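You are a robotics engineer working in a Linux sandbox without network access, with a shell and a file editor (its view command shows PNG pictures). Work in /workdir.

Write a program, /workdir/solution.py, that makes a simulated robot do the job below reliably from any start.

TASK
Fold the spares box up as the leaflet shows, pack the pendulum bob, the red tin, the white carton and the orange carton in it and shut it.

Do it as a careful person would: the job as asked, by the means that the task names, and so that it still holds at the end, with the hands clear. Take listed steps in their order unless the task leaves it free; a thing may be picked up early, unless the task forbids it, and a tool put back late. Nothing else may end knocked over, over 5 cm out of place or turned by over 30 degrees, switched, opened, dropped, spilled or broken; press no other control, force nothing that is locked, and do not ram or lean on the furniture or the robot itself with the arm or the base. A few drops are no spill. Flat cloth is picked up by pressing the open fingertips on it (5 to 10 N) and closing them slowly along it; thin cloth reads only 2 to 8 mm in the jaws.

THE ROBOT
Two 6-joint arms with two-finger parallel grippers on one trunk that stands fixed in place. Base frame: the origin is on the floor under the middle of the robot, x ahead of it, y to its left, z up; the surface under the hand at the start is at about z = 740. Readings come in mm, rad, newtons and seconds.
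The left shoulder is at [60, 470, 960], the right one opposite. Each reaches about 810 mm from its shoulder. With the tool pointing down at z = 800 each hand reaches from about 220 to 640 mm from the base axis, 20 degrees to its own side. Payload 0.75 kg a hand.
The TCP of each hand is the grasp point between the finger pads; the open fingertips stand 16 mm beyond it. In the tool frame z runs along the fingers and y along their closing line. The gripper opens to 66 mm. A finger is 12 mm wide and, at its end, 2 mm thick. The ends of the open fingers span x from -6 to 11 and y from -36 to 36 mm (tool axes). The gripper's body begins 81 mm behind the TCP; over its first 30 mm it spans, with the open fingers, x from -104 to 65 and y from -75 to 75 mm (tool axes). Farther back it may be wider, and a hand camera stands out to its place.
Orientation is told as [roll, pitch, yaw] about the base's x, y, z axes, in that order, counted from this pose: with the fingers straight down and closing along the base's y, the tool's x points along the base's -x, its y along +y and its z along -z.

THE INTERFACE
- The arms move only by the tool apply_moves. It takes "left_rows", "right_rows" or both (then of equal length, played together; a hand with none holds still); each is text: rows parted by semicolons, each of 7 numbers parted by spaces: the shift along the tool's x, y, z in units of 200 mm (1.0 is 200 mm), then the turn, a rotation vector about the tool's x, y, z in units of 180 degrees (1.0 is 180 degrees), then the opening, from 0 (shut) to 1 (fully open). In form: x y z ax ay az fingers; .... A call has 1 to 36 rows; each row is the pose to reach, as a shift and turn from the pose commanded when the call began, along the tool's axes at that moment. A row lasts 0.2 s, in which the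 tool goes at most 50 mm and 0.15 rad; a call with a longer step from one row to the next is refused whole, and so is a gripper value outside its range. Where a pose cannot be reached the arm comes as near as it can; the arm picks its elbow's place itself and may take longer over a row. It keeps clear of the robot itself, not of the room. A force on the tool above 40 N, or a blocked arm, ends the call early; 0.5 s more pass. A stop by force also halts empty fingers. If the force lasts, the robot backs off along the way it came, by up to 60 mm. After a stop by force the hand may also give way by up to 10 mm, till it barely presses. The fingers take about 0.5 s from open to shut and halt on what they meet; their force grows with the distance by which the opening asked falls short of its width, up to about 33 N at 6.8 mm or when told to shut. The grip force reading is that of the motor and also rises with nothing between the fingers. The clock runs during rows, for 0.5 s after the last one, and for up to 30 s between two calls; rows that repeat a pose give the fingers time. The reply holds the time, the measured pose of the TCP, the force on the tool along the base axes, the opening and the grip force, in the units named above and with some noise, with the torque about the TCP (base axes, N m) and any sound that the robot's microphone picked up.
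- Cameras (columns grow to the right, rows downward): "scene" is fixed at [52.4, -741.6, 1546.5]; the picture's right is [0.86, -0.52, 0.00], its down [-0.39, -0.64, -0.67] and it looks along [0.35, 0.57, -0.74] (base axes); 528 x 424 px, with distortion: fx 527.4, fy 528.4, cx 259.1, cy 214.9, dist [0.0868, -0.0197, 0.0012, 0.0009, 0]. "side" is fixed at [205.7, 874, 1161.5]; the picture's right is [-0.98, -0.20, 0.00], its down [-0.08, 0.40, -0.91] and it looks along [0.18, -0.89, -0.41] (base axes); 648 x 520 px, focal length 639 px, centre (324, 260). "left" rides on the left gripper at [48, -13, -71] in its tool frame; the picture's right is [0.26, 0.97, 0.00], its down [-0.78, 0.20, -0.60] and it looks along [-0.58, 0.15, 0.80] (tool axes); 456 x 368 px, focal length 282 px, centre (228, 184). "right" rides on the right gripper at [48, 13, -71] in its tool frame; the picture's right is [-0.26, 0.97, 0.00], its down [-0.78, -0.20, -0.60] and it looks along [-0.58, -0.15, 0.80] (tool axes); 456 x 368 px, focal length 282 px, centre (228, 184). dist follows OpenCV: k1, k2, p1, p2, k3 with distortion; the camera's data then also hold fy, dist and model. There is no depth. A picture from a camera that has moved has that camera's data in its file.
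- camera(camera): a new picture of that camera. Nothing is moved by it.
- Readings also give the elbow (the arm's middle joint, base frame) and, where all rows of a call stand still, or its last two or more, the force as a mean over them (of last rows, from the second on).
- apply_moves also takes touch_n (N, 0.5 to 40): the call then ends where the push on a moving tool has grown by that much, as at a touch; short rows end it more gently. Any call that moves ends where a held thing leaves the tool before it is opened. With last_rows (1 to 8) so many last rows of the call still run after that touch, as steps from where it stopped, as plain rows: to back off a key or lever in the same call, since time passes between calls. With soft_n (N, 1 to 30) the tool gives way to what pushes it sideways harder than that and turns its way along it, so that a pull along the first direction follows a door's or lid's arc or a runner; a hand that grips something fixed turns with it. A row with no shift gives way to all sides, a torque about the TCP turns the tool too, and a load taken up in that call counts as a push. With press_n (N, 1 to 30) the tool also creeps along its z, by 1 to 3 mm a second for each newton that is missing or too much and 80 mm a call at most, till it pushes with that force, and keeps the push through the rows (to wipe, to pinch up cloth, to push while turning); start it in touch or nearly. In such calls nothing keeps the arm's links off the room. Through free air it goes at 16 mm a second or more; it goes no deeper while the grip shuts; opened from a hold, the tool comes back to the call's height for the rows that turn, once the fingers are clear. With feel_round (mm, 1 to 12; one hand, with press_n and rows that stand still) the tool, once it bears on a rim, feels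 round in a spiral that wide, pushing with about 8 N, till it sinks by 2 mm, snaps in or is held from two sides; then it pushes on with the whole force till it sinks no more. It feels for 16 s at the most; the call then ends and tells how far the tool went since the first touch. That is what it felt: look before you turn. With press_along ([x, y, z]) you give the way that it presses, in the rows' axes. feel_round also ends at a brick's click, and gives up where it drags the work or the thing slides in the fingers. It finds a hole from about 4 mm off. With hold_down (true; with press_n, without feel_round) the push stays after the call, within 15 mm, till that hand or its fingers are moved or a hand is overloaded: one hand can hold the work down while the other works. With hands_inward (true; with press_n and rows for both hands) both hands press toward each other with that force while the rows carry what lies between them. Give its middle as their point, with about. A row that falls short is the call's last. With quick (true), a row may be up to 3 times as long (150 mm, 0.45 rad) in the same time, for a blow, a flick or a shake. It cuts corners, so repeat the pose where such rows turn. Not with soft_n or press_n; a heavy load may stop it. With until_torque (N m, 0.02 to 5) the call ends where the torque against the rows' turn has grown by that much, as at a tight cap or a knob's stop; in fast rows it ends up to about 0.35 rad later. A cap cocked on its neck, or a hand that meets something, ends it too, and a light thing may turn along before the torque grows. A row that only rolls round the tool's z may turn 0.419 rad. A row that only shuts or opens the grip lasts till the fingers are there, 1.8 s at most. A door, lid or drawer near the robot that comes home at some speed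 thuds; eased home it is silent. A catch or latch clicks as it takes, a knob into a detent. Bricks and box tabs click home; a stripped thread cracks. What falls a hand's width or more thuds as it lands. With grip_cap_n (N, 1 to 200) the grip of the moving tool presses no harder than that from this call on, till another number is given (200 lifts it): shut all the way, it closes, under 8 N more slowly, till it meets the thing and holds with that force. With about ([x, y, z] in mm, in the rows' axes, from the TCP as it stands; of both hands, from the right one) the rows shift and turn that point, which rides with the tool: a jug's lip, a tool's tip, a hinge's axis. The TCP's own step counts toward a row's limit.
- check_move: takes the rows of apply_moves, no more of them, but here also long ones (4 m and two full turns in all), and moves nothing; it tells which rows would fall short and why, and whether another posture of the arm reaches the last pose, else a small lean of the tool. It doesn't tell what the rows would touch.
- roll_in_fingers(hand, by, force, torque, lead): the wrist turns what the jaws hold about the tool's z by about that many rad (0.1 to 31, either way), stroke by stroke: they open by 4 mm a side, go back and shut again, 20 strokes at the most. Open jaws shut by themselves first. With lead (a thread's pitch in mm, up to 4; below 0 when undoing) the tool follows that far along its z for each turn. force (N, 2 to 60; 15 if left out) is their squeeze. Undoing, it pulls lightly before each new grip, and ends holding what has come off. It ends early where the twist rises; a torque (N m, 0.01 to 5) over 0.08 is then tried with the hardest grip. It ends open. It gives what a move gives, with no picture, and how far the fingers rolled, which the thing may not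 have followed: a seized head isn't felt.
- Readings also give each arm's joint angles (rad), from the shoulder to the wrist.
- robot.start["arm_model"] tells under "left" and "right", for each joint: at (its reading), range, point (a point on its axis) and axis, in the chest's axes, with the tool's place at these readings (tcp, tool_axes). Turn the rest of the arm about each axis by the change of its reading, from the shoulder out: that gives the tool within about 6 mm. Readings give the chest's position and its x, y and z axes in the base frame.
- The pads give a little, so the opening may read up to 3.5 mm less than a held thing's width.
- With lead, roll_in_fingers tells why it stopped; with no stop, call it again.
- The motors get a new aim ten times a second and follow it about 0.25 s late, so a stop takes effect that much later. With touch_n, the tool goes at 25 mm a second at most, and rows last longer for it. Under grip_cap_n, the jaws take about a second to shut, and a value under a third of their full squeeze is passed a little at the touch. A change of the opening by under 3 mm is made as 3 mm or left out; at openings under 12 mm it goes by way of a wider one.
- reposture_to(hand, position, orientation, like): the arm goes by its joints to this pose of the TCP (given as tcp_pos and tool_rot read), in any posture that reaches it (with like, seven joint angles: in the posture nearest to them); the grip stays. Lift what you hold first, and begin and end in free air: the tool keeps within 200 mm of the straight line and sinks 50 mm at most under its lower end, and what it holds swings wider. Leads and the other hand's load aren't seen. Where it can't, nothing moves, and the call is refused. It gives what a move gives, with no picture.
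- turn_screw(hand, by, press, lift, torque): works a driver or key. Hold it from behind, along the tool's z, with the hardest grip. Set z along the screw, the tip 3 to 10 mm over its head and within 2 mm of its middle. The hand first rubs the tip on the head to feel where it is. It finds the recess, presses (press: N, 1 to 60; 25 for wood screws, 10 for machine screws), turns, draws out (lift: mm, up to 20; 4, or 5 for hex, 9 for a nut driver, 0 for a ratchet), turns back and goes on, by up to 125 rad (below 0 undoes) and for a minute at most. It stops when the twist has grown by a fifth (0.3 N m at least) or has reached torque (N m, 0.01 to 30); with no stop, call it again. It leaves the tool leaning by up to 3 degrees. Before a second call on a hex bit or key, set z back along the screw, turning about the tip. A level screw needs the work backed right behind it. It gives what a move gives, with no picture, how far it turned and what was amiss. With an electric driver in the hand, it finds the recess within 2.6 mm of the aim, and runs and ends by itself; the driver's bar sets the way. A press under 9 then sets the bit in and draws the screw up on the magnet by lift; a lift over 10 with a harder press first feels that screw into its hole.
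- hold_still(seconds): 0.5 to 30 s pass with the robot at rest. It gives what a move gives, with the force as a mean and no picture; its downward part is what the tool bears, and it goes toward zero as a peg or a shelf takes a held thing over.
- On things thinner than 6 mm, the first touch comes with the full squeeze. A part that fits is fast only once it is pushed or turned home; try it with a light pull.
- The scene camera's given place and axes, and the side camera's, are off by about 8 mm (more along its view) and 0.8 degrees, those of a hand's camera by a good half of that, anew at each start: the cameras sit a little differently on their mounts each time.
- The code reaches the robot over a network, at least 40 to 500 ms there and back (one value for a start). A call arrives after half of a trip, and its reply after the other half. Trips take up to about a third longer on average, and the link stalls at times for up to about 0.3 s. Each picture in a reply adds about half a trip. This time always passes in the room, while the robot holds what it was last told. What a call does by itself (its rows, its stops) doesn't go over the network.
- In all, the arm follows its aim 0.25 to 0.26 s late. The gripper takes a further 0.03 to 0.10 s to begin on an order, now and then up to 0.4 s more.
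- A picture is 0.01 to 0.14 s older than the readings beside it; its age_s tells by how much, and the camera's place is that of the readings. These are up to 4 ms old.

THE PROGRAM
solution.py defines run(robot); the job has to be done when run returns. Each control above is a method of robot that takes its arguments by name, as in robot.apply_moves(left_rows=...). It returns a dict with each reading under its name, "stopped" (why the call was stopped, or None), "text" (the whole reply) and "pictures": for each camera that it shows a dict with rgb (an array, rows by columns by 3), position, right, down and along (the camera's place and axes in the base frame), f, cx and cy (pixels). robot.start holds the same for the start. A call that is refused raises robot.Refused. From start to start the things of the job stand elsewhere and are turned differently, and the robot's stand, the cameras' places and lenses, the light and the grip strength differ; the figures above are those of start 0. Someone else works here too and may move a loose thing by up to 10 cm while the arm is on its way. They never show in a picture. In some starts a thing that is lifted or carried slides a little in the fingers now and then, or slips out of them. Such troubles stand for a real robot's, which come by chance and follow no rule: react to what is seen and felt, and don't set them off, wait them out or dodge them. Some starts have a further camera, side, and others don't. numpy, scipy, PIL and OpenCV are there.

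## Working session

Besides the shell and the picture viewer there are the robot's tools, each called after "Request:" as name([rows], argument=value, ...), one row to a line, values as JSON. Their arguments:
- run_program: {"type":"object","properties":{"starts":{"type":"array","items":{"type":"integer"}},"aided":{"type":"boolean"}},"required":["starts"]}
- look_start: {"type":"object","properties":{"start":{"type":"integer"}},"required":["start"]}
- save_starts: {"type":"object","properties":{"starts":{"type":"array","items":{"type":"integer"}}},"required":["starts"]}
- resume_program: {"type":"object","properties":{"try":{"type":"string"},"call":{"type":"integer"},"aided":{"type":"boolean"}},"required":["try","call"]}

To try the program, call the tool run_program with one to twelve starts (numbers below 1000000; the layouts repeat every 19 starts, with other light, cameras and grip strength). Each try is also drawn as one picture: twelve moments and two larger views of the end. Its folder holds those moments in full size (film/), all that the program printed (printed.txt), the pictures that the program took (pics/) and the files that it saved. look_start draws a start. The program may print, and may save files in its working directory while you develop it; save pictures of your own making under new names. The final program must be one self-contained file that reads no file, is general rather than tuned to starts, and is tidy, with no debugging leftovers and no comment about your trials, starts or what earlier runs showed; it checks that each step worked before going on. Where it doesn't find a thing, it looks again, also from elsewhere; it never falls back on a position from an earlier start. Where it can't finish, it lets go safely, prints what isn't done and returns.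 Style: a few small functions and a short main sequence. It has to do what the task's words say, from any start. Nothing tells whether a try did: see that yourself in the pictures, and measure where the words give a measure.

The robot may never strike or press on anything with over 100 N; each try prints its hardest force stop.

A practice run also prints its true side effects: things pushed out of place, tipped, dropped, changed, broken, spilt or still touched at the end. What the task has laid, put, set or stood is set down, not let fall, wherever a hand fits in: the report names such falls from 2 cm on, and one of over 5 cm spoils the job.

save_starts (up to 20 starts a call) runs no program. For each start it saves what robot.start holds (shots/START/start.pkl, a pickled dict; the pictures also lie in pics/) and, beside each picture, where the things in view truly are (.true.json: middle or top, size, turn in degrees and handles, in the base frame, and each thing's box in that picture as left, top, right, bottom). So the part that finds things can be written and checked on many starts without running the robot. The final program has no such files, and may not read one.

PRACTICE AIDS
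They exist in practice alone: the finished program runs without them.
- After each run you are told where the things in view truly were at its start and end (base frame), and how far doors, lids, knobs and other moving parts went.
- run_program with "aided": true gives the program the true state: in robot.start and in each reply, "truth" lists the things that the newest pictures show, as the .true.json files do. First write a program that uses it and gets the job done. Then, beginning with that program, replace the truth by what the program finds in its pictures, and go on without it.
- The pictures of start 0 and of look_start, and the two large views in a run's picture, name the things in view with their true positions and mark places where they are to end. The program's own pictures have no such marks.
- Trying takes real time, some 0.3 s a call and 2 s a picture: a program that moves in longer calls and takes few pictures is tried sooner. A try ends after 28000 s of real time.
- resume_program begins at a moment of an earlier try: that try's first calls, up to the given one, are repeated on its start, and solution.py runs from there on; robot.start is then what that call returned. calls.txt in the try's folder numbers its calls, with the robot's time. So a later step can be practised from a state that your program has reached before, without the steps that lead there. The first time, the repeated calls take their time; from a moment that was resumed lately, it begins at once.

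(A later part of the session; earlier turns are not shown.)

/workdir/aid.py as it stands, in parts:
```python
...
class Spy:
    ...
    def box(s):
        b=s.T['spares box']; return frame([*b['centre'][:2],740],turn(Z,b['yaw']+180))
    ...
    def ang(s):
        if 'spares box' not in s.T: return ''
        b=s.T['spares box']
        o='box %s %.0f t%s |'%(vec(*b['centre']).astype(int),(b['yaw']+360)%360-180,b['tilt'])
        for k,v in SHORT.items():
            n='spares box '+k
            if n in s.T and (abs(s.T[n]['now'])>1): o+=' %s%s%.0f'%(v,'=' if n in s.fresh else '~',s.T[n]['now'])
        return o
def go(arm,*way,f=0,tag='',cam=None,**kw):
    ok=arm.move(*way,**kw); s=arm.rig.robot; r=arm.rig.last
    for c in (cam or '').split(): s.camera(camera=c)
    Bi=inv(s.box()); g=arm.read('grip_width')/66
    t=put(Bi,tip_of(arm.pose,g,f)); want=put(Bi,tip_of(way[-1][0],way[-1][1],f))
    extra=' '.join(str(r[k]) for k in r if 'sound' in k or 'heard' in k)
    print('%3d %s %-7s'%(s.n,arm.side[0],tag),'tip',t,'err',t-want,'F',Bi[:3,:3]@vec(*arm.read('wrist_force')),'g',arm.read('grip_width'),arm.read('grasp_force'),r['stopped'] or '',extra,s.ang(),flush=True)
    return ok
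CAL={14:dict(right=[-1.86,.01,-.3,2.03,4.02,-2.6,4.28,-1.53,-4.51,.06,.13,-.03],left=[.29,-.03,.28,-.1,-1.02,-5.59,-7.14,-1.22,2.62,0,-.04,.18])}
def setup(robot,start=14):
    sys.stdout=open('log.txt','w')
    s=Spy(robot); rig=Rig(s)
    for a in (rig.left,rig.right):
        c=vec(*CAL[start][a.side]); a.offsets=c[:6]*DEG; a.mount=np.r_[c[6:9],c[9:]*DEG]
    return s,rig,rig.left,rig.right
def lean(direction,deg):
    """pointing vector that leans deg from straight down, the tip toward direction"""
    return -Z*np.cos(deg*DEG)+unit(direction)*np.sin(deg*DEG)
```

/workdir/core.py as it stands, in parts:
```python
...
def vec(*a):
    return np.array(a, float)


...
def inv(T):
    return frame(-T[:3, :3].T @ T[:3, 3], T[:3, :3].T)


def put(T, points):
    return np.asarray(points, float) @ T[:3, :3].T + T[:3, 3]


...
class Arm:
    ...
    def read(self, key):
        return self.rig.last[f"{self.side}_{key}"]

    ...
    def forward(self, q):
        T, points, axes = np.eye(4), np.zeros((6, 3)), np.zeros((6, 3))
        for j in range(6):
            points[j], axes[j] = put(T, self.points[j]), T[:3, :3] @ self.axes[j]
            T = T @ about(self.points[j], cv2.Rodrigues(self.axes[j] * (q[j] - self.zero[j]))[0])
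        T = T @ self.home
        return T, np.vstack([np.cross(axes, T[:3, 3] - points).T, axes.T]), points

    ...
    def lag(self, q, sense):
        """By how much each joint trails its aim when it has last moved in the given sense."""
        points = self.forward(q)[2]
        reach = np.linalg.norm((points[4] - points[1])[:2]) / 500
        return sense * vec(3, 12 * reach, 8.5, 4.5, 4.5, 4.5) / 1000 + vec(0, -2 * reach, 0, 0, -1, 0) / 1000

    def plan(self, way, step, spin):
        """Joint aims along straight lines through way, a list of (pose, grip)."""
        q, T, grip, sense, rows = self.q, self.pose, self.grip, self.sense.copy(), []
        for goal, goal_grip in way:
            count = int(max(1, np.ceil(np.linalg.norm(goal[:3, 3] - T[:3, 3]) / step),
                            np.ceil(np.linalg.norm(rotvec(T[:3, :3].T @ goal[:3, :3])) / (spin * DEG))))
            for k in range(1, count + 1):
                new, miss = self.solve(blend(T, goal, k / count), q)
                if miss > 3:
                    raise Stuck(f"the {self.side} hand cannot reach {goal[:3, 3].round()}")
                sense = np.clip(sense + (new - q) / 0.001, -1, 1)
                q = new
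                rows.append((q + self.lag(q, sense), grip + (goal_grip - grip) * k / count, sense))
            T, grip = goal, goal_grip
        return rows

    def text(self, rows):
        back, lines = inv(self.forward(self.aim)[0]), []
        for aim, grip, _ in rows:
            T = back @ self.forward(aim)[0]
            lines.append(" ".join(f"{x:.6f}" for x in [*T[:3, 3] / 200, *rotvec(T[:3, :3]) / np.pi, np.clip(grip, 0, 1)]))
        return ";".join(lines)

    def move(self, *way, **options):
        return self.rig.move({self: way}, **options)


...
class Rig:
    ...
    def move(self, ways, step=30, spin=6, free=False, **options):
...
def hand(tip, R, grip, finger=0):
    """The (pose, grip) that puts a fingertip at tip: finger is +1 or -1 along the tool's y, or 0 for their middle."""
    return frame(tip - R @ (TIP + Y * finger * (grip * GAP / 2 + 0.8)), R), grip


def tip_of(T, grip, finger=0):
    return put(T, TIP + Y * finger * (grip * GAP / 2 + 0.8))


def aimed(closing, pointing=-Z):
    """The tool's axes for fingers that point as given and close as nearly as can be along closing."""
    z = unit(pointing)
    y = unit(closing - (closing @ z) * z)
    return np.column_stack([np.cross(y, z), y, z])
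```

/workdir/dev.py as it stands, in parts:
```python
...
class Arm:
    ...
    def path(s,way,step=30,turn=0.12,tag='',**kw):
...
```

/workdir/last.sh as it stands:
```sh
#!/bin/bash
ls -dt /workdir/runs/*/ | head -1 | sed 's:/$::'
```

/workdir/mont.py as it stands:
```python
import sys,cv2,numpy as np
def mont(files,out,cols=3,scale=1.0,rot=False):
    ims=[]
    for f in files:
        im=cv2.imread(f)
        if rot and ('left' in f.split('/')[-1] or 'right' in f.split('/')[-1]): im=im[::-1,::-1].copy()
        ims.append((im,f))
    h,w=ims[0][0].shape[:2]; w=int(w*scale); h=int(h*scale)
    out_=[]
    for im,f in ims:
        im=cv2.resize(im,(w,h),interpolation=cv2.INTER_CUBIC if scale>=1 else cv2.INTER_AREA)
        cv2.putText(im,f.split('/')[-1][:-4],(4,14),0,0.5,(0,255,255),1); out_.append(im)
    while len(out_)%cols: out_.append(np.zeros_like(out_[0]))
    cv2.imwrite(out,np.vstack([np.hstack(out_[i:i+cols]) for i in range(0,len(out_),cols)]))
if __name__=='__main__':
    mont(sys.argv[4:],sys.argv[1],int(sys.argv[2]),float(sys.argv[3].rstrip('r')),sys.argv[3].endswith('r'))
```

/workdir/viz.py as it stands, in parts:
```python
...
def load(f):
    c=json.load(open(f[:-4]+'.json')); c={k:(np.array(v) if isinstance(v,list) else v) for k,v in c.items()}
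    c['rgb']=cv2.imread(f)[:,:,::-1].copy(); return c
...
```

```bash
cd /workdir && d=$(./last.sh) && cat $d/log.txt && python3 mont.py v/a.png 4 0.8r $(ls $d/pics/*right.png | tail -n +2)
```

```text
  2 r         tip [-74.8  -0.7 120.3] err [ 1.2 -0.7  0.3] F [1.5 2.7 4.3] g 65.9 0.0   box [ 365 -130  741] -9 t0 |
  4 r         tip [-76.5   0.4  14.9] err [-0.5  0.4  4.9] F [1.1 3.9 3.5] g 65.9 0.2   box [ 365 -130  741] -9 t0 |
  5 r touch   tip [-77.4  -1.3  12.4] err [-1.4 -1.3  9.4] F [-0.3  0.4  4. ] g 65.9 0.1   box [ 365 -130  741] -9 t0 |
  7 r press   tip [-77.3  -1.8  12. ] err [-1.3 -1.8 20. ] F [1.2 1.3 3.5] g 65.9 0.1   box [ 365 -130  741] -9 t0 |
  9 r close   tip [-80.1  -3.9  11.8] err [-4.1 -3.9 19.8] F [-2.5 -5.6  4.1] g 54.0 0.1   box [ 365 -130  741] -9 t0 |
 11 r roll5   tip [-81.1  -5.5  12.1] err [-5.1 -5.5 20.1] F [-5.2 -9.7  2.8] g 51.0 0.0   box [ 365 -130  741] -9 t0 |
 13 r roll10  tip [-80.6  -6.5  11.8] err [-4.6 -6.5 19.8] F [-5.6 -9.7  2.1] g 51.0 0.1   box [ 365 -130  741] -9 t0 |
 15 r roll20  tip [-80.4  -6.4  11.2] err [-4.4 -6.4 19.2] F [ -5.8 -10.4   2.7] g 51.0 0.0   box [ 365 -130  741] -9 t0 |
 17 r roll30  tip [-80.6  -6.4  11.1] err [-4.6 -6.4 19.1] F [-5.9 -9.3  2.6] g 48.1 0.0   box [ 365 -130  741] -9 t0 |
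 19 r roll40  tip [-81.4  -6.6  10.6] err [-5.4 -6.6 18.6] F [ -8.1 -10.3   3. ] g 48.1 0.0   box [ 365 -130  741] -9 t0 |
 21 r roll50  tip [-80.8  -7.2   9.7] err [-4.8 -7.2 17.7] F [-9.  -9.3  4.4] g 48.1 0.0   box [ 365 -130  741] -9 t0 |
 23 r open    tip [-80.5  -4.    3. ] err [-4.5 -4.  11. ] F [ 8.9 10.8 -5.8] g 65.9 0.0   box [ 365 -130  741] -9 t0 |
 25 r away    tip [-61.2  -5.9  76.3] err [-5.2 -5.9 16.3] F [-0.3 -0.  -6.7] g 65.9 0.1   box [ 365 -130  741] -9 t0 |
box [ 365 -130  741] -9 t0 |
```

```bash
cd /workdir && d=$(./last.sh) && head -c 2500 $d/calls.txt; ls $d $d/film
```

```text
1 4.0 s apply_moves
2 4.2 s camera
3 5.7 s apply_moves
4 5.8 s camera
5 6.9 s apply_moves
6 8.6 s apply_moves
7 8.7 s camera
8 11.7 s apply_moves
9 11.8 s camera
10 12.9 s apply_moves
11 13.0 s camera
12 14.2 s apply_moves
13 14.3 s camera
14 15.6 s apply_moves
15 15.7 s camera
16 17.1 s apply_moves
17 17.2 s camera
18 18.5 s apply_moves
19 18.6 s camera
20 19.9 s apply_moves
21 20.1 s camera
22 21.5 s apply_moves
23 21.6 s camera
24 22.9 s apply_moves
25 23.1 s camera
26 33.8 s hold_still
/workdir/runs/011_start14:
calls.txt
film
film.png
log.txt
pics
printed.txt
solution.py

/workdir/runs/011_start14/film:
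00_0s.png
01_6s.png
02_6s.png
03_12s.png
04_12s.png
05_17s.png
06_17s.png
07_23s.png
08_23s.png
09_34s.png
10_34s.png
11_34s.png
```

View /workdir/runs/011_start14/film.png

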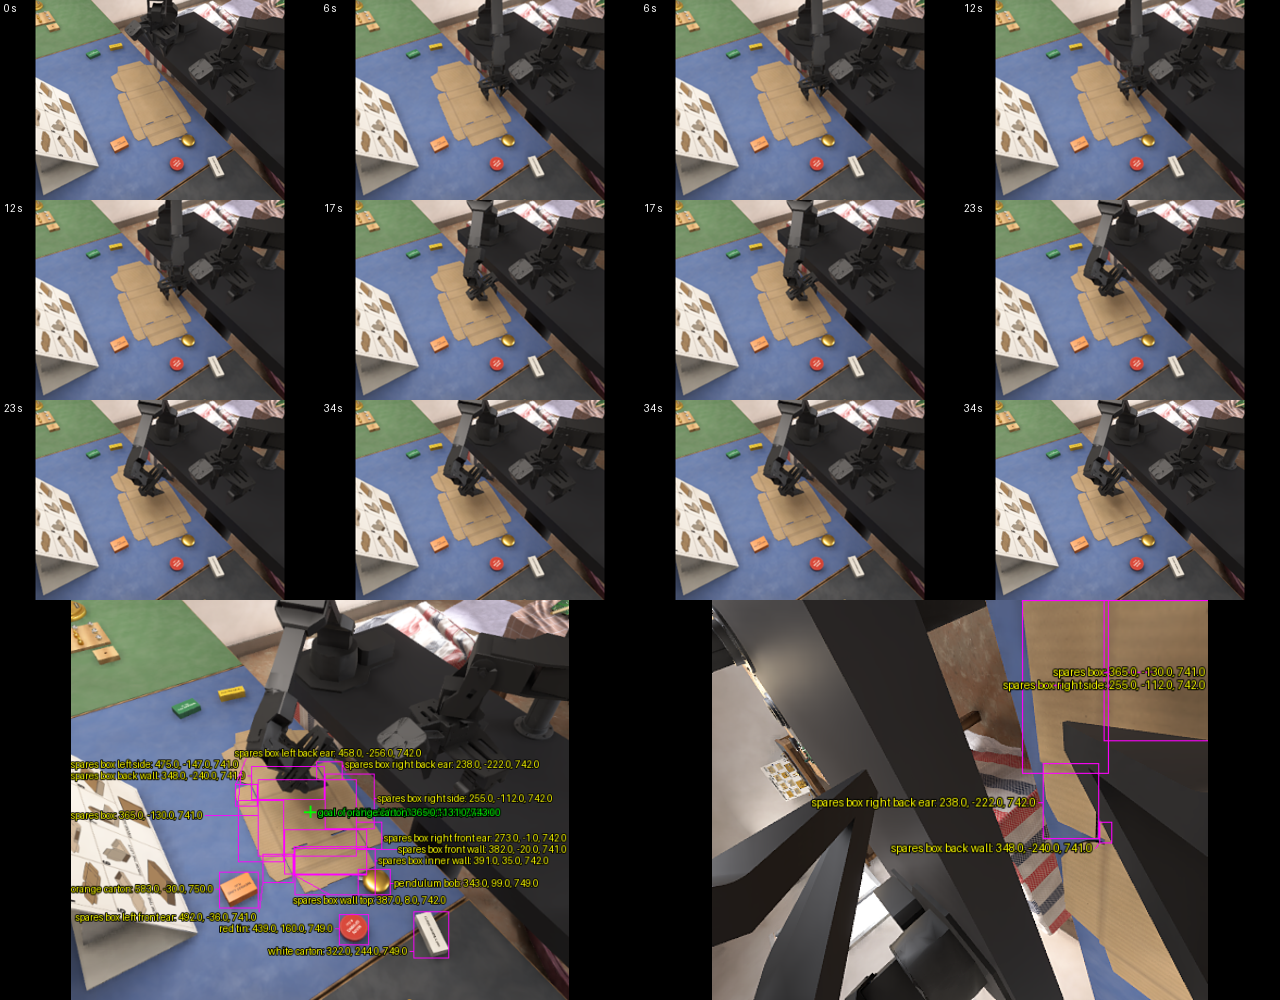

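```bash
cd /workdir && cat > solution.py <<'EOF'
import sys; sys.path.insert(0,'/workdir')
from aid import *
def run(robot):
    s,rig,L,R=setup(robot)
    B=s.box(); u,v=B[:3,0],B[:3,1]; P=lambda *a: put(B,a)
    def Rt(a): return aimed(u,lean(u,a))
    go(R,hand(P(-76,0,120),Rt(1.5),1,1),f=1,free=True)
    print(s.check_move(right_rows=R.text(R.plan([hand(P(-76,0,3),Rt(1.5),1,1)],10,6)))['text'])
    go(R,hand(P(76,0,120),Rt(-1.5),1,-1),f=-1,free=True,cam='right')
    go(R,hand(P(76,0,10),Rt(-1.5),1,-1),f=-1,free=True,cam='right')
    go(R,hand(P(76,0,3),Rt(-1.5),1,-1),f=-1,step=3,tag='touch')
    go(R,hand(P(76,0,-8),Rt(-1.5),1,-1),f=-1,step=3,tag='press',cam='right')
    g=0.8
    go(R,hand(P(76,0,-8),Rt(-1.5),g,-1),f=-1,step=2,tag='close',cam='right')
    for a in (5,10,20,30,40,50):
        g-=0.015
        go(R,hand(P(76,0,-8),Rt(a),g,-1),f=-1,spin=4,tag='roll%d'%a,cam='right')
    go(R,hand(P(76,0,-8),Rt(a),1,-1),f=-1,tag='open',cam='right')
    go(R,hand(P(56,0,60),Rt(a),1,-1),f=-1,tag='away',cam='right')
    s.hold_still(seconds=10); print(s.ang())
EOF
```

```text
(no output)
```

Request:
run_program(starts=[14], aided=true)

```text
start 14: the program crashed; ended at 18 s after 17 calls; force stops 0; side effects: wp is still touched; picture: runs/012_start14/film.png
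truly, at the start (base frame, mm): spares box middle [365.0, -130.0, 741.0], turned 171.0 degrees; pendulum bob middle [343.0, 99.0, 749.0], turned -134.0 degrees; spares box inside top [365.0, -131.0, 743.0], turned 171.0 degrees; red tin middle [439.0, 160.0, 749.0], turned 12.0 degrees; white carton middle [322.0, 244.0, 749.0], turned 73.0 degrees; orange carton middle [583.0, -30.0, 750.0], turned -1.0 degrees; spares box right side middle [255.0, -112.0, 741.0], turned to 0.0 degrees (shut 90.0, open 0.0); spares box back wall middle [348.0, -240.0, 741.0], turned to -0.0 degrees (shut 90.0, open 0.0); spares box front wall middle [382.0, -20.0, 741.0], turned to -0.0 degrees (shut 90.0, open 0.0); spares box right back ear middle [238.0, -222.0, 741.0], turned to 0.0 degrees (shut 90.0, open 0.0); spares box left side middle [475.0, -147.0, 741.0], turned to 0.0 degrees (shut 90.0, open 0.0); spares box right front ear middle [273.0, -1.0, 741.0], turned to -0.0 degrees (shut 90.0, open 0.0); spares box wall top middle [387.0, 8.0, 741.0], turned to -0.0 degrees (shut 90.0, open 0.0); spares box left back ear middle [458.0, -256.0, 741.0], turned to 0.0 degrees (shut 90.0, open 0.0); spares box inner wall middle [391.0, 35.0, 741.0], turned to 0.0 degrees (shut 90.0, open 0.0); spares box left front ear middle [492.0, -36.0, 741.0], turned to -0.0 degrees (shut 90.0, open 0.0)
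truly, at the end (base frame, mm): spares box middle [371.0, -127.0, 741.0], turned 171.0 degrees; pendulum bob middle [343.0, 99.0, 749.0], turned -134.0 degrees; spares box inside top [371.0, -129.0, 743.0], turned 171.0 degrees; red tin middle [439.0, 160.0, 749.0], turned 12.0 degrees; white carton middle [322.0, 244.0, 749.0], turned 73.0 degrees; orange carton middle [583.0, -30.0, 750.0], turned -1.0 degrees; spares box left side middle [481.0, -144.0, 741.0], turned to 0.0 degrees (shut 90.0, open 0.0); spares box left front ear middle [498.0, -33.0, 742.0], turned to 0.0 degrees (shut 90.0, open 0.0); spares box left back ear middle [463.0, -254.0, 742.0], turned to 0.1 degrees (shut 90.0, open 0.0); spares box front wall middle [388.0, -17.0, 742.0], turned to 0.1 degrees (shut 90.0, open 0.0); spares box back wall middle [353.0, -237.0, 741.0], turned to 0.0 degrees (shut 90.0, open 0.0); spares box wall top middle [392.0, 11.0, 742.0], turned to -0.0 degrees (shut 90.0, open 0.0); spares box inner wall middle [397.0, 38.0, 742.0], turned to -0.0 degrees (shut 90.0, open 0.0); spares box right side middle [261.0, -110.0, 742.0], turned to 0.0 degrees (shut 90.0, open 0.0); spares box left lid wing middle [436.0, -360.0, 741.0], turned to 0.0 degrees (shut 90.0, open 0.0); spares box right front ear middle [279.0, 1.0, 742.0], turned to -0.0 degrees (shut 90.0, open 0.0)
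truly, parts that move: spares box right side turns from 90 (shut) to 0 (open) degrees: 0 at the start, 0 to 0 on the way, 0 at the end; spares box back wall turns from 90 (shut) to 0 (open) degrees: -0 at the start, -0 to 0.1 on the way, 0 at the end; spares box front wall turns from 90 (shut) to 0 (open) degrees: -0 at the start, -0 to 0.1 on the way, 0.1 at the end; spares box right back ear turns from 90 (shut) to 0 (open) degrees: 0 at the start, 0 to 0 on the way, 0 at the end; spares box left side turns from 90 (shut) to 0 (open) degrees: 0 at the start, 0 to 0.4 on the way, 0 at the end; spares box right front ear turns from 90 (shut) to 0 (open) degrees: -0 at the start, -0 to -0 on the way, -0 at the end; spares box wall top turns from 90 (shut) to 0 (open) degrees: -0 at the start, -0 to -0 on the way, -0 at the end; spares box left back ear turns from 90 (shut) to 0 (open) degrees: 0 at the start, 0 to 0.1 on the way, 0.1 at the end
Traceback (most recent call last):
  File "solution.py", line 17, in run
    go(R,hand(P(76,0,-8),Rt(a),g,-1),f=-1,spin=4,tag='roll%d'%a,cam='right')
    ~~^^^^^^^^^^^^^^^^^^^^^^^^^^^^^^^^^^^^^^^^^^^^^^^^^^^^^^^^^^^^^^^^^^^^^^
  File "/workdir/aid.py", line 29, in go
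    ok=arm.move(*way,**kw); s=arm.rig.robot; r=arm.rig.last
  File "/workdir/core.py", line 133, in move
    return self.rig.move({self: way}, **options)
           ~~~~~~~~~~~~~^^^^^^^^^^^^^^^^^^^^^^^^
  File "/workdir/core.py", line 148, in move
    plans = {arm: arm.plan(way, step, spin) for arm, way in ways.items()}
                  ~~~~~~~~^^^^^^^^^^^^^^^^^
  File "/workdir/core.py", line 118, in plan
    raise Stuck(f"the {self.side} hand cannot reach {goal[:3, 3].round()}")
core.Stuck: the right hand cannot reach [ 453. -147.  758.]
```

```bash
cd /workdir && d=$(./last.sh) && cat $d/log.txt && python3 mont.py v/a.png 4 0.8r $(ls $d/pics/*right.png | tail -n +2)
```

```text
  1 r         tip [-75.   -0.2 119.7] err [ 1.  -0.2 -0.3] F [1.4 2.7 4.2] g 65.9 0.0   box [ 365 -130  741] -9 t0 |
right hand would fall short: row 12 (row 12: the arm would meet the robot's body; short by 10.0 mm and 0.0 rad; no clear posture reaches the last pose from here; it does with the tool turned by [0.035, 0.262, 0.017] rad about the base axes)
  4 r         tip [ 75.3  -1.3 116.9] err [-0.7 -1.3 -3.1] F [-10.6 -11.5  -0.9] g 65.9 0.1   box [ 365 -130  741] -9 t0 |
  6 r         tip [76.   0.6  9.9] err [-0.   0.6 -0.1] F [1.1 2.  3.6] g 65.9 0.1   box [ 365 -130  741] -9 t0 |
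  7 r touch   tip [74.2  1.7  3.3] err [-1.8  1.7  0.3] F [2.7 2.5 3.8] g 65.9 0.1   box [ 365 -130  741] -9 t0 |
  9 r press   tip [74.3  0.8  2. ] err [ 1.   3.3 10. ] F [-12.9 -12.3  17.1] g 65.9 0.0   box [ 368 -128  741] -9 t0 |
 11 r close   tip [74.4  0.7  1.8] err [3.9 4.6 9.8] F [ 3.3  3.5 14.2] g 56.7 12.3   box [ 371 -127  741] -9 t0 |
 13 r roll5   tip [76.5  0.9  2.4] err [ 5.   4.7 10.4] F [10.   9.8  3.5] g 52.4 0.1   box [ 370 -127  741] -9 t0 |
 15 r roll10  tip [76.6  0.7  2.1] err [ 5.1  4.4 10.1] F [10.8 12.2  2.7] g 52.4 0.1   box [ 370 -127  741] -9 t0 |
 17 r roll20  tip [75.9  0.2  2. ] err [ 5.3  4.1 10. ] F [ 7.2 10.3  2.7] g 48.9 0.1   box [ 371 -127  741] -9 t0 |
```

View /workdir/v/a.png

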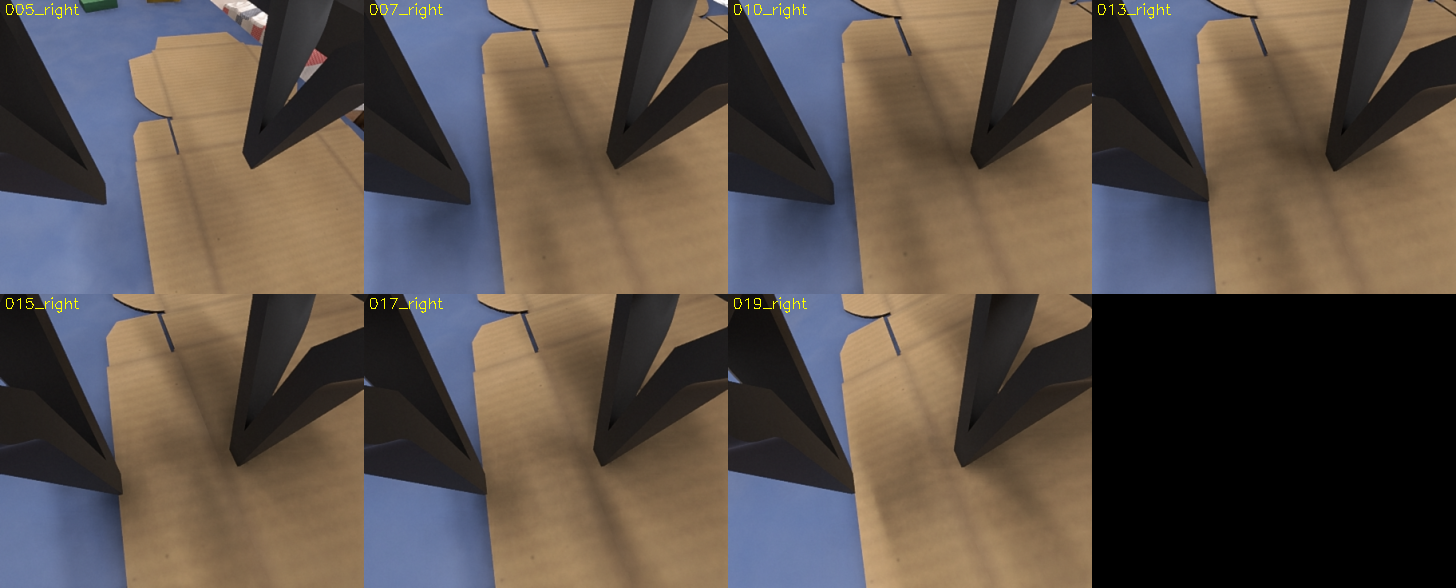

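```bash
cd /workdir && python3 - <<'EOF'
s=open('aid.py').read()
s=s.replace("    return ok\nCAL","    KD.append((arm.side,arm.aim-arm.q,arm.forward(arm.q)[1].T@np.r_[vec(*arm.read('wrist_force'))/1000,vec(*arm.read('ft_torque'))],r['stopped'])); pickle.dump(KD,open('kd.pkl','wb'))\n    return ok\nKD=[]\nCAL")
open('aid.py','w').write(s)
EOF
cat > solution.py <<'EOF'
import sys; sys.path.insert(0,'/workdir')
from aid import *
def run(robot):
    s,rig,L,R=setup(robot)
    for tilt,cap in ((3,3),(3.8,3),(3,7),(3.8,7)):
        print('--- tilt',tilt,'cap',cap)
        B=s.box(); u,v=B[:3,0],B[:3,1]; P=lambda *a: put(B,a)
        def Rt(a): return aimed(u,lean(u,a))
        R.move(hand(P(76,0,40),Rt(-tilt),1,-1),free=True,grip_cap_n=cap)
        go(R,hand(P(76,0,10),Rt(-tilt),1,-1),f=-1,free=True)
        go(R,hand(P(76,0,3),Rt(-tilt),1,-1),hand(P(72,-2,-8),Rt(-tilt),1,-1),f=-1,step=3,tag='press')
        print('   B',put(inv(s.box()),tip_of(R.pose,1,1)))
        g=0.85
        T=hand(P(72,-2,-8),Rt(-tilt),g,-1)[0]
        go(R,(T,g),f=-1,step=2,tag='close')
        go(R,(T,0),(T,0),(T,0),(T,0),f=-1,step=2,tag='cap')
        print('   B',put(inv(s.box()),tip_of(R.pose,R.read('grip_width')/66,1)))
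        for a in (0,4,12,22):
            go(R,(hand(P(72,-2,-8),Rt(a),g,-1)[0],0),f=-1,spin=4,tag='roll%d'%a)
        go(R,hand(P(66,0,40),Rt(a),1,-1),f=-1,tag='away',cam='right')
EOF
```

```text
(no output)
```

Request:
run_program(starts=[14], aided=true)

```text
start 14: the program ran to its end; ended at 65 s after 44 calls; force stops 0; side effects: none; picture: runs/013_start14/film.png
truly, at the start (base frame, mm): spares box middle [365.0, -130.0, 741.0], turned 171.0 degrees; pendulum bob middle [343.0, 99.0, 749.0], turned -134.0 degrees; spares box inside top [365.0, -131.0, 743.0], turned 171.0 degrees; red tin middle [439.0, 160.0, 749.0], turned 12.0 degrees; white carton middle [322.0, 244.0, 749.0], turned 73.0 degrees; orange carton middle [583.0, -30.0, 750.0], turned -1.0 degrees; spares box right side middle [255.0, -112.0, 741.0], turned to 0.0 degrees (shut 90.0, open 0.0); spares box back wall middle [348.0, -240.0, 741.0], turned to -0.0 degrees (shut 90.0, open 0.0); spares box front wall middle [382.0, -20.0, 741.0], turned to -0.0 degrees (shut 90.0, open 0.0); spares box right back ear middle [238.0, -222.0, 741.0], turned to 0.0 degrees (shut 90.0, open 0.0); spares box left side middle [475.0, -147.0, 741.0], turned to 0.0 degrees (shut 90.0, open 0.0); spares box right front ear middle [273.0, -1.0, 741.0], turned to -0.0 degrees (shut 90.0, open 0.0); spares box wall top middle [387.0, 8.0, 741.0], turned to -0.0 degrees (shut 90.0, open 0.0); spares box left back ear middle [458.0, -256.0, 741.0], turned to 0.0 degrees (shut 90.0, open 0.0); spares box inner wall middle [391.0, 35.0, 741.0], turned to 0.0 degrees (shut 90.0, open 0.0); spares box left front ear middle [492.0, -36.0, 741.0], turned to -0.0 degrees (shut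 90.0, open 0.0)
truly, at the end (base frame, mm): spares box middle [370.0, -128.0, 741.0], turned 171.0 degrees; pendulum bob middle [343.0, 99.0, 749.0], turned -134.0 degrees; spares box inside top [370.0, -130.0, 743.0], turned 171.0 degrees; red tin middle [439.0, 160.0, 749.0], turned 12.0 degrees; white carton middle [322.0, 244.0, 749.0], turned 73.0 degrees; orange carton middle [583.0, -30.0, 750.0], turned -1.0 degrees; spares box left side middle [480.0, -147.0, 742.0], turned to 0.1 degrees (shut 90.0, open 0.0); spares box left front ear middle [498.0, -36.0, 742.0], turned to 0.1 degrees (shut 90.0, open 0.0); spares box left back ear middle [462.0, -256.0, 742.0], turned to 0.1 degrees (shut 90.0, open 0.0); spares box front wall middle [389.0, -18.0, 742.0], turned to 0.0 degrees (shut 90.0, open 0.0); spares box back wall middle [352.0, -238.0, 742.0], turned to 0.0 degrees (shut 90.0, open 0.0); spares box wall top middle [393.0, 9.0, 742.0], turned to 0.0 degrees (shut 90.0, open 0.0); spares box inner wall middle [398.0, 36.0, 742.0], turned to 0.0 degrees (shut 90.0, open 0.0); spares box right side middle [261.0, -110.0, 741.0], turned to 0.0 degrees (shut 90.0, open 0.0); spares box left lid wing middle [434.0, -362.0, 742.0], turned to 0.2 degrees (shut 90.0, open 0.0); spares box right front ear middle [279.0, 1.0, 742.0], turned to 0.1 degrees (shut 90.0, open 0.0)
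truly, parts that move: spares box right side turns from 90 (shut) to 0 (open) degrees: 0 at the start, 0 to 0 on the way, 0 at the end; spares box back wall turns from 90 (shut) to 0 (open) degrees: -0 at the start, -0 to 0.1 on the way, 0 at the end; spares box front wall turns from 90 (shut) to 0 (open) degrees: -0 at the start, -0 to 0.1 on the way, 0 at the end; spares box right back ear turns from 90 (shut) to 0 (open) degrees: 0 at the start, 0 to 0 on the way, 0 at the end; spares box left side turns from 90 (shut) to 0 (open) degrees: 0 at the start, 0 to 8.5 on the way, 0.1 at the end; spares box right front ear turns from 90 (shut) to 0 (open) degrees: -0 at the start, -0 to 0.1 on the way, 0.1 at the end; spares box wall top turns from 90 (shut) to 0 (open) degrees: -0 at the start, -0 to -0 on the way, 0 at the end; spares box left back ear turns from 90 (shut) to 0 (open) degrees: 0 at the start, 0 to 0.1 on the way, 0.1 at the end
```

```bash
cd /workdir && d=$(./last.sh) && cat $d/log.txt && cat > kan.py <<'EOF'
import pickle,sys,numpy as np
np.set_printoptions(precision=3,suppress=True,linewidth=200)
K=[k for k in pickle.load(open(sys.argv[1]+'/kd.pkl','rb')) if not k[3]]
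d=np.array([k[1] for k in K]); t=np.array([k[2] for k in K])
for j in range(6):
    p=np.polyfit(d[:,j],t[:,j],1); print(j,'k',p.round(2),'res',np.std(t[:,j]-np.polyval(p,d[:,j])).round(3),'range mrad',(d[:,j].min()*1e3).round(1),(d[:,j].max()*1e3).round(1))
EOF
python3 kan.py $d
```

```text
--- tilt 3 cap 3
  2 r         tip [75.8  0.5 10.9] err [-0.2  0.5  0.9] F [3.1 3.5 3.9] g 65.9 0.1   box [ 365 -130  741] -9 t0 |
  3 r press   tip [77.5  1.9  2. ] err [ 5.5  3.9 10. ] F [ 6.9  4.8 17.5] g 65.9 0.1   box [ 365 -130  741] -9 t0 |
   B [145.    1.4  -0.6]
  4 r close   tip [77.4  1.2  2. ] err [ 6.2  4.3 10. ] F [ 7.4  6.3 16.2] g 54.8 0.4   box [ 366 -129  741] -9 t0 |
  5 r cap     tip [79.5  1.1  2.3] err [-19.6   4.3  11.7] F [-3.1 -5.5 16.5] g 52.4 4.3   box [ 366 -129  741] -9 t0 |
   B [133.5   0.7   0.4]
  6 r roll0   tip [79.3  0.8  2.3] err [-20.    3.9  10.3] F [10.9 10.1  4.6] g 52.4 3.8   box [ 366 -129  741] -9 t0 | LS=4
  7 r roll4   tip [79.1  1.1  2.7] err [-20.    4.2   8.7] F [ 9.8 10.5  4.8] g 52.4 3.8   box [ 366 -129  741] -9 t0 | LS=7
  8 r roll12  tip [80.1 -0.5  2.1] err [-12.7   4.5   4.3] F [6.  7.9 4. ] g 27.8 0.1   box [ 372 -128  741] -9 t0 |
  9 r roll22  tip [84.4 -0.4  3. ] err [-3.   2.8  0.5] F [ 5.6 10.3 -3.7] g 2.7 0.1   box [ 376 -129  741] -10 t0 |
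 11 r away    tip [70.  -1.  37.7] err [ 0.  -0.4 -2.3] F [-0.7 -1.2 -7.7] g 65.6 0.0   box [ 361 -130  741] -8 t0 |
--- tilt 3.8 cap 3
 13 r         tip [76.1 -0.1 10.4] err [ 0.1 -0.1  0.4] F [3.6 2.3 3.5] g 65.6 0.0   box [ 361 -130  741] -8 t0 |
 14 r press   tip [77.5  0.8  3.2] err [ 5.5  2.8 11.2] F [ 1.9  1.6 19.6] g 64.5 0.0   box [ 361 -130  741] -8 t0 |
   B [144.3   0.1  -0.5]
 15 r close   tip [81.3  0.4  1.7] err [11.3  2.7  9.7] F [12.3  8.8 12.2] g 55.1 0.7   box [ 363 -130  741] -8 t0 |
 16 r cap     tip [82.3  0.4  1.8] err [-15.7   2.7  11.6] F [ 9.3  8.1 12.1] g 49.4 4.3   box [ 363 -130  741] -8 t0 |
   B [133.2  -0.2  -0.5]
 17 r roll0   tip [82.1  0.9  2.6] err [-16.    3.2  10.6] F [11.5 11.   4.6] g 49.4 3.6   box [ 363 -130  741] -8 t0 | LS=4
 18 r roll4   tip [82.2  1.1  2.6] err [-15.8   3.4   8.6] F [11.2 11.5  3.4] g 49.4 3.0   box [ 363 -130  741] -8 t0 | LS=8
 19 r roll12  tip [82.5  2.2  3. ] err [-12.    3.2   5.2] F [ 2.7  1.3 -1. ] g 32.4 0.1   box [ 366 -130  741] -9 t0 |
 20 r roll22  tip [85.6  1.3  3.3] err [-4.6  2.8  0.8] F [ 5.8 10.  -1.4] g 13.5 0.1   box [ 369 -130  741] -9 t0 |
 22 r away    tip [62.8 -0.2 37. ] err [-1.3  0.1 -3. ] F [-0.2 -0.4 -6.7] g 65.9 0.0   box [ 363 -130  741] -8 t0 |
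--- tilt 3 cap 7
 24 r         tip [75.7  1.5 11.3] err [-0.3  1.5  1.3] F [-0.3  0.8  3.9] g 65.9 0.1   box [ 363 -130  741] -8 t0 |
 25 r press   tip [76.2  0.5  1.8] err [4.2 2.5 9.8] F [ 4.6  4.4 17.4] g 65.1 0.0   box [ 363 -130  741] -8 t0 |
   B [143.3  -0.1  -0.9]
 26 r close   tip [75.9  0.4  2.1] err [ 4.9  2.5 10.1] F [ 8.3  6.2 15.7] g 57.2 0.4   box [ 364 -130  741] -8 t0 |
 27 r cap     tip [76.3  0.2  2.1] err [-22.8   2.3  11.5] F [-3.7 -5.7 15.4] g 55.1 6.4   box [ 364 -130  741] -8 t0 |
   B [132.9   0.   -0.3]
 28 r roll0   tip [76.6  0.   2.6] err [-22.5   2.2  10.6] F [10.5  9.3  6.5] g 55.1 6.0   box [ 364 -130  741] -8 t0 | LS=4
 29 r roll4   tip [75.9 -0.2  1.9] err [-23.1   1.9   7.9] F [8.4 9.4 5.9] g 55.1 5.2   box [ 364 -130  741] -8 t0 | LS=8
 30 r roll12  tip [77.2  0.2  2.5] err [-17.4   2.2   4.7] F [3.8 6.8 4.4] g 38.3 0.4   box [ 368 -129  741] -9 t0 |
 31 r roll22  tip [86.6 -1.2  5.1] err [-1.7  1.6  2.6] F [ 2.   4.  -2.7] g 0.0 5.1   box [ 373 -129  741] -9 t0 |
 33 r away    tip [58.7 -2.9 37.1] err [-0.5 -2.  -2.9] F [-0.7 -1.6 -7.2] g 65.9 0.1   box [ 370 -129  741] -9 t0 |
--- tilt 3.8 cap 7
 35 r         tip [74.4 -0.4  8.1] err [-1.6 -0.4 -1.9] F [0.6 0.1 4.1] g 65.9 0.1   box [ 370 -129  741] -9 t0 |
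 36 r press   tip [76.1  1.3  2.5] err [ 4.1  3.3 10.5] F [ 2.4  1.2 19.2] g 64.8 0.1   box [ 370 -129  741] -9 t0 |
   B [143.    0.6  -1.2]
 37 r close   tip [81.4  1.3  1.8] err [9.4 3.3 9.8] F [ 3.9  2.9 12.9] g 55.9 1.9   box [ 370 -129  741] -9 t0 |
 38 r cap     tip [81.8  0.9  2.7] err [-17.2   3.   12.5] F [ 8.6  7.8 11.7] g 50.0 7.8   box [ 371 -129  741] -9 t0 |
   B [133.4   1.    0.4]
 39 r roll0   tip [82.   1.1  2.1] err [-17.1   3.3  10.1] F [12.5 12.7  1.6] g 49.1 5.9   box [ 371 -129  741] -9 t0 | LS=4
 40 r roll4   tip [82.1  0.5  2.5] err [-16.9   2.7   8.6] F [11.1 11.7  2.3] g 48.9 5.3   box [ 371 -129  741] -9 t0 | LS=8
 41 r roll12  tip [85.9  0.5  3.1] err [-10.6   3.    5.2] F [ 4.1  3.9 -1.9] g 28.9 0.1   box [ 373 -129  741] -9 t0 |
 42 r roll22  tip [93.3 -1.1  4.8] err [0.2 1.7 2.2] F [ 6.1  7.9 -4.2] g 4.3 0.0   box [ 375 -129  741] -9 t0 |
 44 r away    tip [66.6 -1.1 39.6] err [ 0.5 -0.1 -0.4] F [ 1.4  0.7 -6.8] g 65.9 0.0   box [ 370 -128  741] -9 t0 |
0 k [-77.92   0.07] res 0.373 range mrad -4.1 15.1
1 k [-260.15   -2.07] res 1.817 range mrad -18.8 28.9
2 k [-268.74   -0.87] res 1.344 range mrad -13.7 24.5
3 k [-8.6  -0.02] res 0.191 range mrad -8.9 13.0
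4 k [-6.72 -1.18] res 1.111 range mrad -17.7 13.6
5 k [-0.5   0.02] res 0.072 range mrad -14.1 11.9
```

```bash
cd /workdir && python3 - <<'EOF'
s=open('core.py').read()
s=s.replace("""        q, T, grip, sense, rows = self.q, self.pose, self.grip, self.sense.copy(), []
""","""        q = self.aim - self.lag(self.aim, self.sense)
        T, grip, sense, rows = self.forward(q + self.offsets)[0], self.grip, self.sense.copy(), []
""")
open('core.py','w').write(s)
EOF
cat > solution.py <<'EOF'
import sys; sys.path.insert(0,'/workdir')
from aid import *
def run(robot):
    s,rig,L,R=setup(robot)
    for tilt,cap,top in ((3.3,4,25),(3.3,8,25)):
        print('--- tilt',tilt,'cap',cap)
        B=s.box(); u,v=B[:3,0],B[:3,1]; P=lambda *a: put(B,a)
        def Rt(a): return aimed(u,lean(u,a))
        R.move(hand(P(76,0,40),Rt(-tilt),1,-1),free=True,grip_cap_n=cap)
        go(R,hand(P(76,0,10),Rt(-tilt),1,-1),f=-1,free=True)
        go(R,hand(P(76,0,3),Rt(-tilt),1,-1),hand(P(72,-2,-8),Rt(-tilt),1,-1),f=-1,step=3,tag='press')
        g=0.83
        T=hand(P(72,-2,-8),Rt(-tilt),g,-1)[0]
        go(R,(T,g),f=-1,step=2,tag='close')
        go(R,(T,0),(T,0),(T,0),(T,0),f=-1,step=2,tag='cap')
        for a in (4,12,18,25):
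            go(R,(hand(P(72,-2,-8),Rt(a),g,-1)[0],0),f=-1,spin=4,tag='roll%d'%a,cam='right')
        go(R,(hand(P(72,-2,-8),Rt(a),g,-1)[0],1),f=-1,tag='open',cam='right')
        go(R,hand(P(66,0,60),Rt(a),1,-1),f=-1,tag='away',cam='right')
EOF
```

```text
(no output)
```

Request:
run_program(starts=[14], aided=true)

```text
start 14: the program crashed; ended at 19 s after 11 calls; force stops 0; side effects: none; picture: runs/014_start14/film.png
truly, at the start (base frame, mm): spares box middle [365.0, -130.0, 741.0], turned 171.0 degrees; pendulum bob middle [343.0, 99.0, 749.0], turned -134.0 degrees; spares box inside top [365.0, -131.0, 743.0], turned 171.0 degrees; red tin middle [439.0, 160.0, 749.0], turned 12.0 degrees; white carton middle [322.0, 244.0, 749.0], turned 73.0 degrees; orange carton middle [583.0, -30.0, 750.0], turned -1.0 degrees; spares box right side middle [255.0, -112.0, 741.0], turned to 0.0 degrees (shut 90.0, open 0.0); spares box back wall middle [348.0, -240.0, 741.0], turned to -0.0 degrees (shut 90.0, open 0.0); spares box front wall middle [382.0, -20.0, 741.0], turned to -0.0 degrees (shut 90.0, open 0.0); spares box right back ear middle [238.0, -222.0, 741.0], turned to 0.0 degrees (shut 90.0, open 0.0); spares box left side middle [475.0, -147.0, 741.0], turned to 0.0 degrees (shut 90.0, open 0.0); spares box right front ear middle [273.0, -1.0, 741.0], turned to -0.0 degrees (shut 90.0, open 0.0); spares box wall top middle [387.0, 8.0, 741.0], turned to -0.0 degrees (shut 90.0, open 0.0); spares box left back ear middle [458.0, -256.0, 741.0], turned to 0.0 degrees (shut 90.0, open 0.0); spares box inner wall middle [391.0, 35.0, 741.0], turned to 0.0 degrees (shut 90.0, open 0.0); spares box left front ear middle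 [492.0, -36.0, 741.0], turned to -0.0 degrees (shut 90.0, open 0.0)
truly, at the end (base frame, mm): spares box middle [371.0, -128.0, 741.0], turned 171.0 degrees; pendulum bob middle [343.0, 99.0, 749.0], turned -134.0 degrees; spares box inside top [371.0, -130.0, 743.0], turned 171.0 degrees; red tin middle [439.0, 160.0, 749.0], turned 12.0 degrees; white carton middle [322.0, 244.0, 749.0], turned 73.0 degrees; orange carton middle [583.0, -30.0, 750.0], turned -1.0 degrees; spares box left side middle [481.0, -147.0, 742.0], turned to 0.0 degrees (shut 90.0, open 0.0); spares box left front ear middle [499.0, -36.0, 742.0], turned to 0.0 degrees (shut 90.0, open 0.0); spares box left back ear middle [463.0, -256.0, 742.0], turned to 0.1 degrees (shut 90.0, open 0.0); spares box front wall middle [390.0, -19.0, 741.0], turned to 0.0 degrees (shut 90.0, open 0.0); spares box back wall middle [353.0, -238.0, 742.0], turned to 0.0 degrees (shut 90.0, open 0.0); spares box wall top middle [394.0, 9.0, 741.0], turned to -0.0 degrees (shut 90.0, open 0.0); spares box inner wall middle [399.0, 36.0, 742.0], turned to -0.0 degrees (shut 90.0, open 0.0); spares box right side middle [262.0, -110.0, 741.0], turned to 0.0 degrees (shut 90.0, open 0.0); spares box left lid wing middle [435.0, -362.0, 742.0], turned to 0.0 degrees (shut 90.0, open 0.0); spares box right front ear middle [280.0, 1.0, 741.0], turned to 0.0 degrees (shut 90.0, open 0.0)
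truly, parts that move: spares box right side turns from 90 (shut) to 0 (open) degrees: 0 at the start, 0 to 0 on the way, 0 at the end; spares box back wall turns from 90 (shut) to 0 (open) degrees: -0 at the start, -0 to -0 on the way, 0 at the end; spares box front wall turns from 90 (shut) to 0 (open) degrees: -0 at the start, -0 to -0 on the way, 0 at the end; spares box right back ear turns from 90 (shut) to 0 (open) degrees: 0 at the start, 0 to 0 on the way, 0 at the end; spares box left side turns from 90 (shut) to 0 (open) degrees: 0 at the start, 0 to 7.7 on the way, 0 at the end; spares box right front ear turns from 90 (shut) to 0 (open) degrees: -0 at the start, -0 to -0 on the way, 0 at the end; spares box wall top turns from 90 (shut) to 0 (open) degrees: -0 at the start, -0 to -0 on the way, -0 at the end; spares box left back ear turns from 90 (shut) to 0 (open) degrees: 0 at the start, 0 to 0.1 on the way, 0.1 at the end
Traceback (most recent call last):
  File "solution.py", line 17, in run
    go(R,(hand(P(72,-2,-8),Rt(a),g,-1)[0],0),f=-1,spin=4,tag='roll%d'%a,cam='right')
    ~~^^^^^^^^^^^^^^^^^^^^^^^^^^^^^^^^^^^^^^^^^^^^^^^^^^^^^^^^^^^^^^^^^^^^^^^^^^^^^^
  File "/workdir/aid.py", line 29, in go
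    ok=arm.move(*way,**kw); s=arm.rig.robot; r=arm.rig.last
  File "/workdir/core.py", line 134, in move
    return self.rig.move({self: way}, **options)
           ~~~~~~~~~~~~~^^^^^^^^^^^^^^^^^^^^^^^^
  File "/workdir/core.py", line 149, in move
    plans = {arm: arm.plan(way, step, spin) for arm, way in ways.items()}
                  ~~~~~~~~^^^^^^^^^^^^^^^^^
  File "/workdir/core.py", line 119, in plan
    raise Stuck(f"the {self.side} hand cannot reach {goal[:3, 3].round()}")
core.Stuck: the right hand cannot reach [ 454. -149.  758.]
```

```bash
cd /workdir && d=$(./last.sh) && cat $d/log.txt | sed 's/err \[[^]]*\]//'
```

```text
--- tilt 3.3 cap 4
  2 r         tip [77.8 -0.6 10.1]  F [3.2 3.6 4.1] g 65.9 0.1   box [ 365 -130  741] -9 t0 |
  3 r press   tip [76.4  1.5  3. ]  F [ 3.6  2.2 18.2] g 65.1 0.1   box [ 365 -130  741] -9 t0 |
  4 r close   tip [80.6  0.5  2.4]  F [13.5 12.1  2.9] g 55.9 0.1   box [ 365 -130  741] -9 t0 |
  5 r cap     tip [80.6  0.8  2.6]  F [8.2 7.7 3.9] g 51.3 3.8   box [ 365 -130  741] -9 t0 |
  7 r roll4   tip [80.6  0.7  2.2]  F [10.2  9.   5.4] g 51.0 4.5   box [ 365 -130  741] -9 t0 | LS=8
  9 r roll12  tip [83.3  0.7  3.7]  F [3.3 5.1 1.7] g 28.9 0.1   box [ 369 -129  741] -9 t0 |
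 11 r roll18  tip [87.5 -1.4  2.9]  F [ 6.8  9.8 -0.7] g 10.8 0.1   box [ 371 -128  741] -9 t0 |
```

```bash
cd /workdir && cat > solution.py <<'EOF'
import sys; sys.path.insert(0,'/workdir')
from aid import *
def run(robot):
    s,rig,L,R=setup(robot)
    for tilt,cap,deep,seq in ((3.3,5,-8,(0,2,4,6,8,10,12,14)),(3.3,12,-18,(0,4,8,12,16)),(3.3,8,-18,(16,))):
        print('--- tilt',tilt,'cap',cap)
        B=s.box(); u,v=B[:3,0],B[:3,1]; P=lambda *a: put(B,a)
        def Rt(a): return aimed(u,lean(u,a))
        R.move(hand(P(76,0,40),Rt(-tilt),1,-1),free=True,grip_cap_n=cap)
        go(R,hand(P(76,0,10),Rt(-tilt),1,-1),f=-1,free=True)
        A=P(76+deep*.5,deep*.25,deep)
        go(R,hand(P(76,0,3),Rt(-tilt),1,-1),hand(A,Rt(-tilt),1,-1),f=-1,step=3,tag='press')
        g=0.83
        T=hand(A,Rt(-tilt),g,-1)[0]
        go(R,(T,g),f=-1,step=2,tag='close')
        go(R,(T,0),(T,0),(T,0),(T,0),f=-1,step=2,tag='cap')
        for a in seq:
            go(R,(hand(A,Rt(a),g,-1)[0],0),f=-1,spin=4,tag='roll%d'%a,cam='right')
            print('      B',put(inv(s.box()),tip_of(R.pose,R.read('grip_width')/66,1)))
            if R.read('grip_width')<44: break
        go(R,(hand(A,Rt(a),g,-1)[0],1),f=-1,tag='open')
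        go(R,hand(P(76,0,60),Rt(0),1,-1),f=-1,tag='away')
EOF
```

```text
(no output)
```

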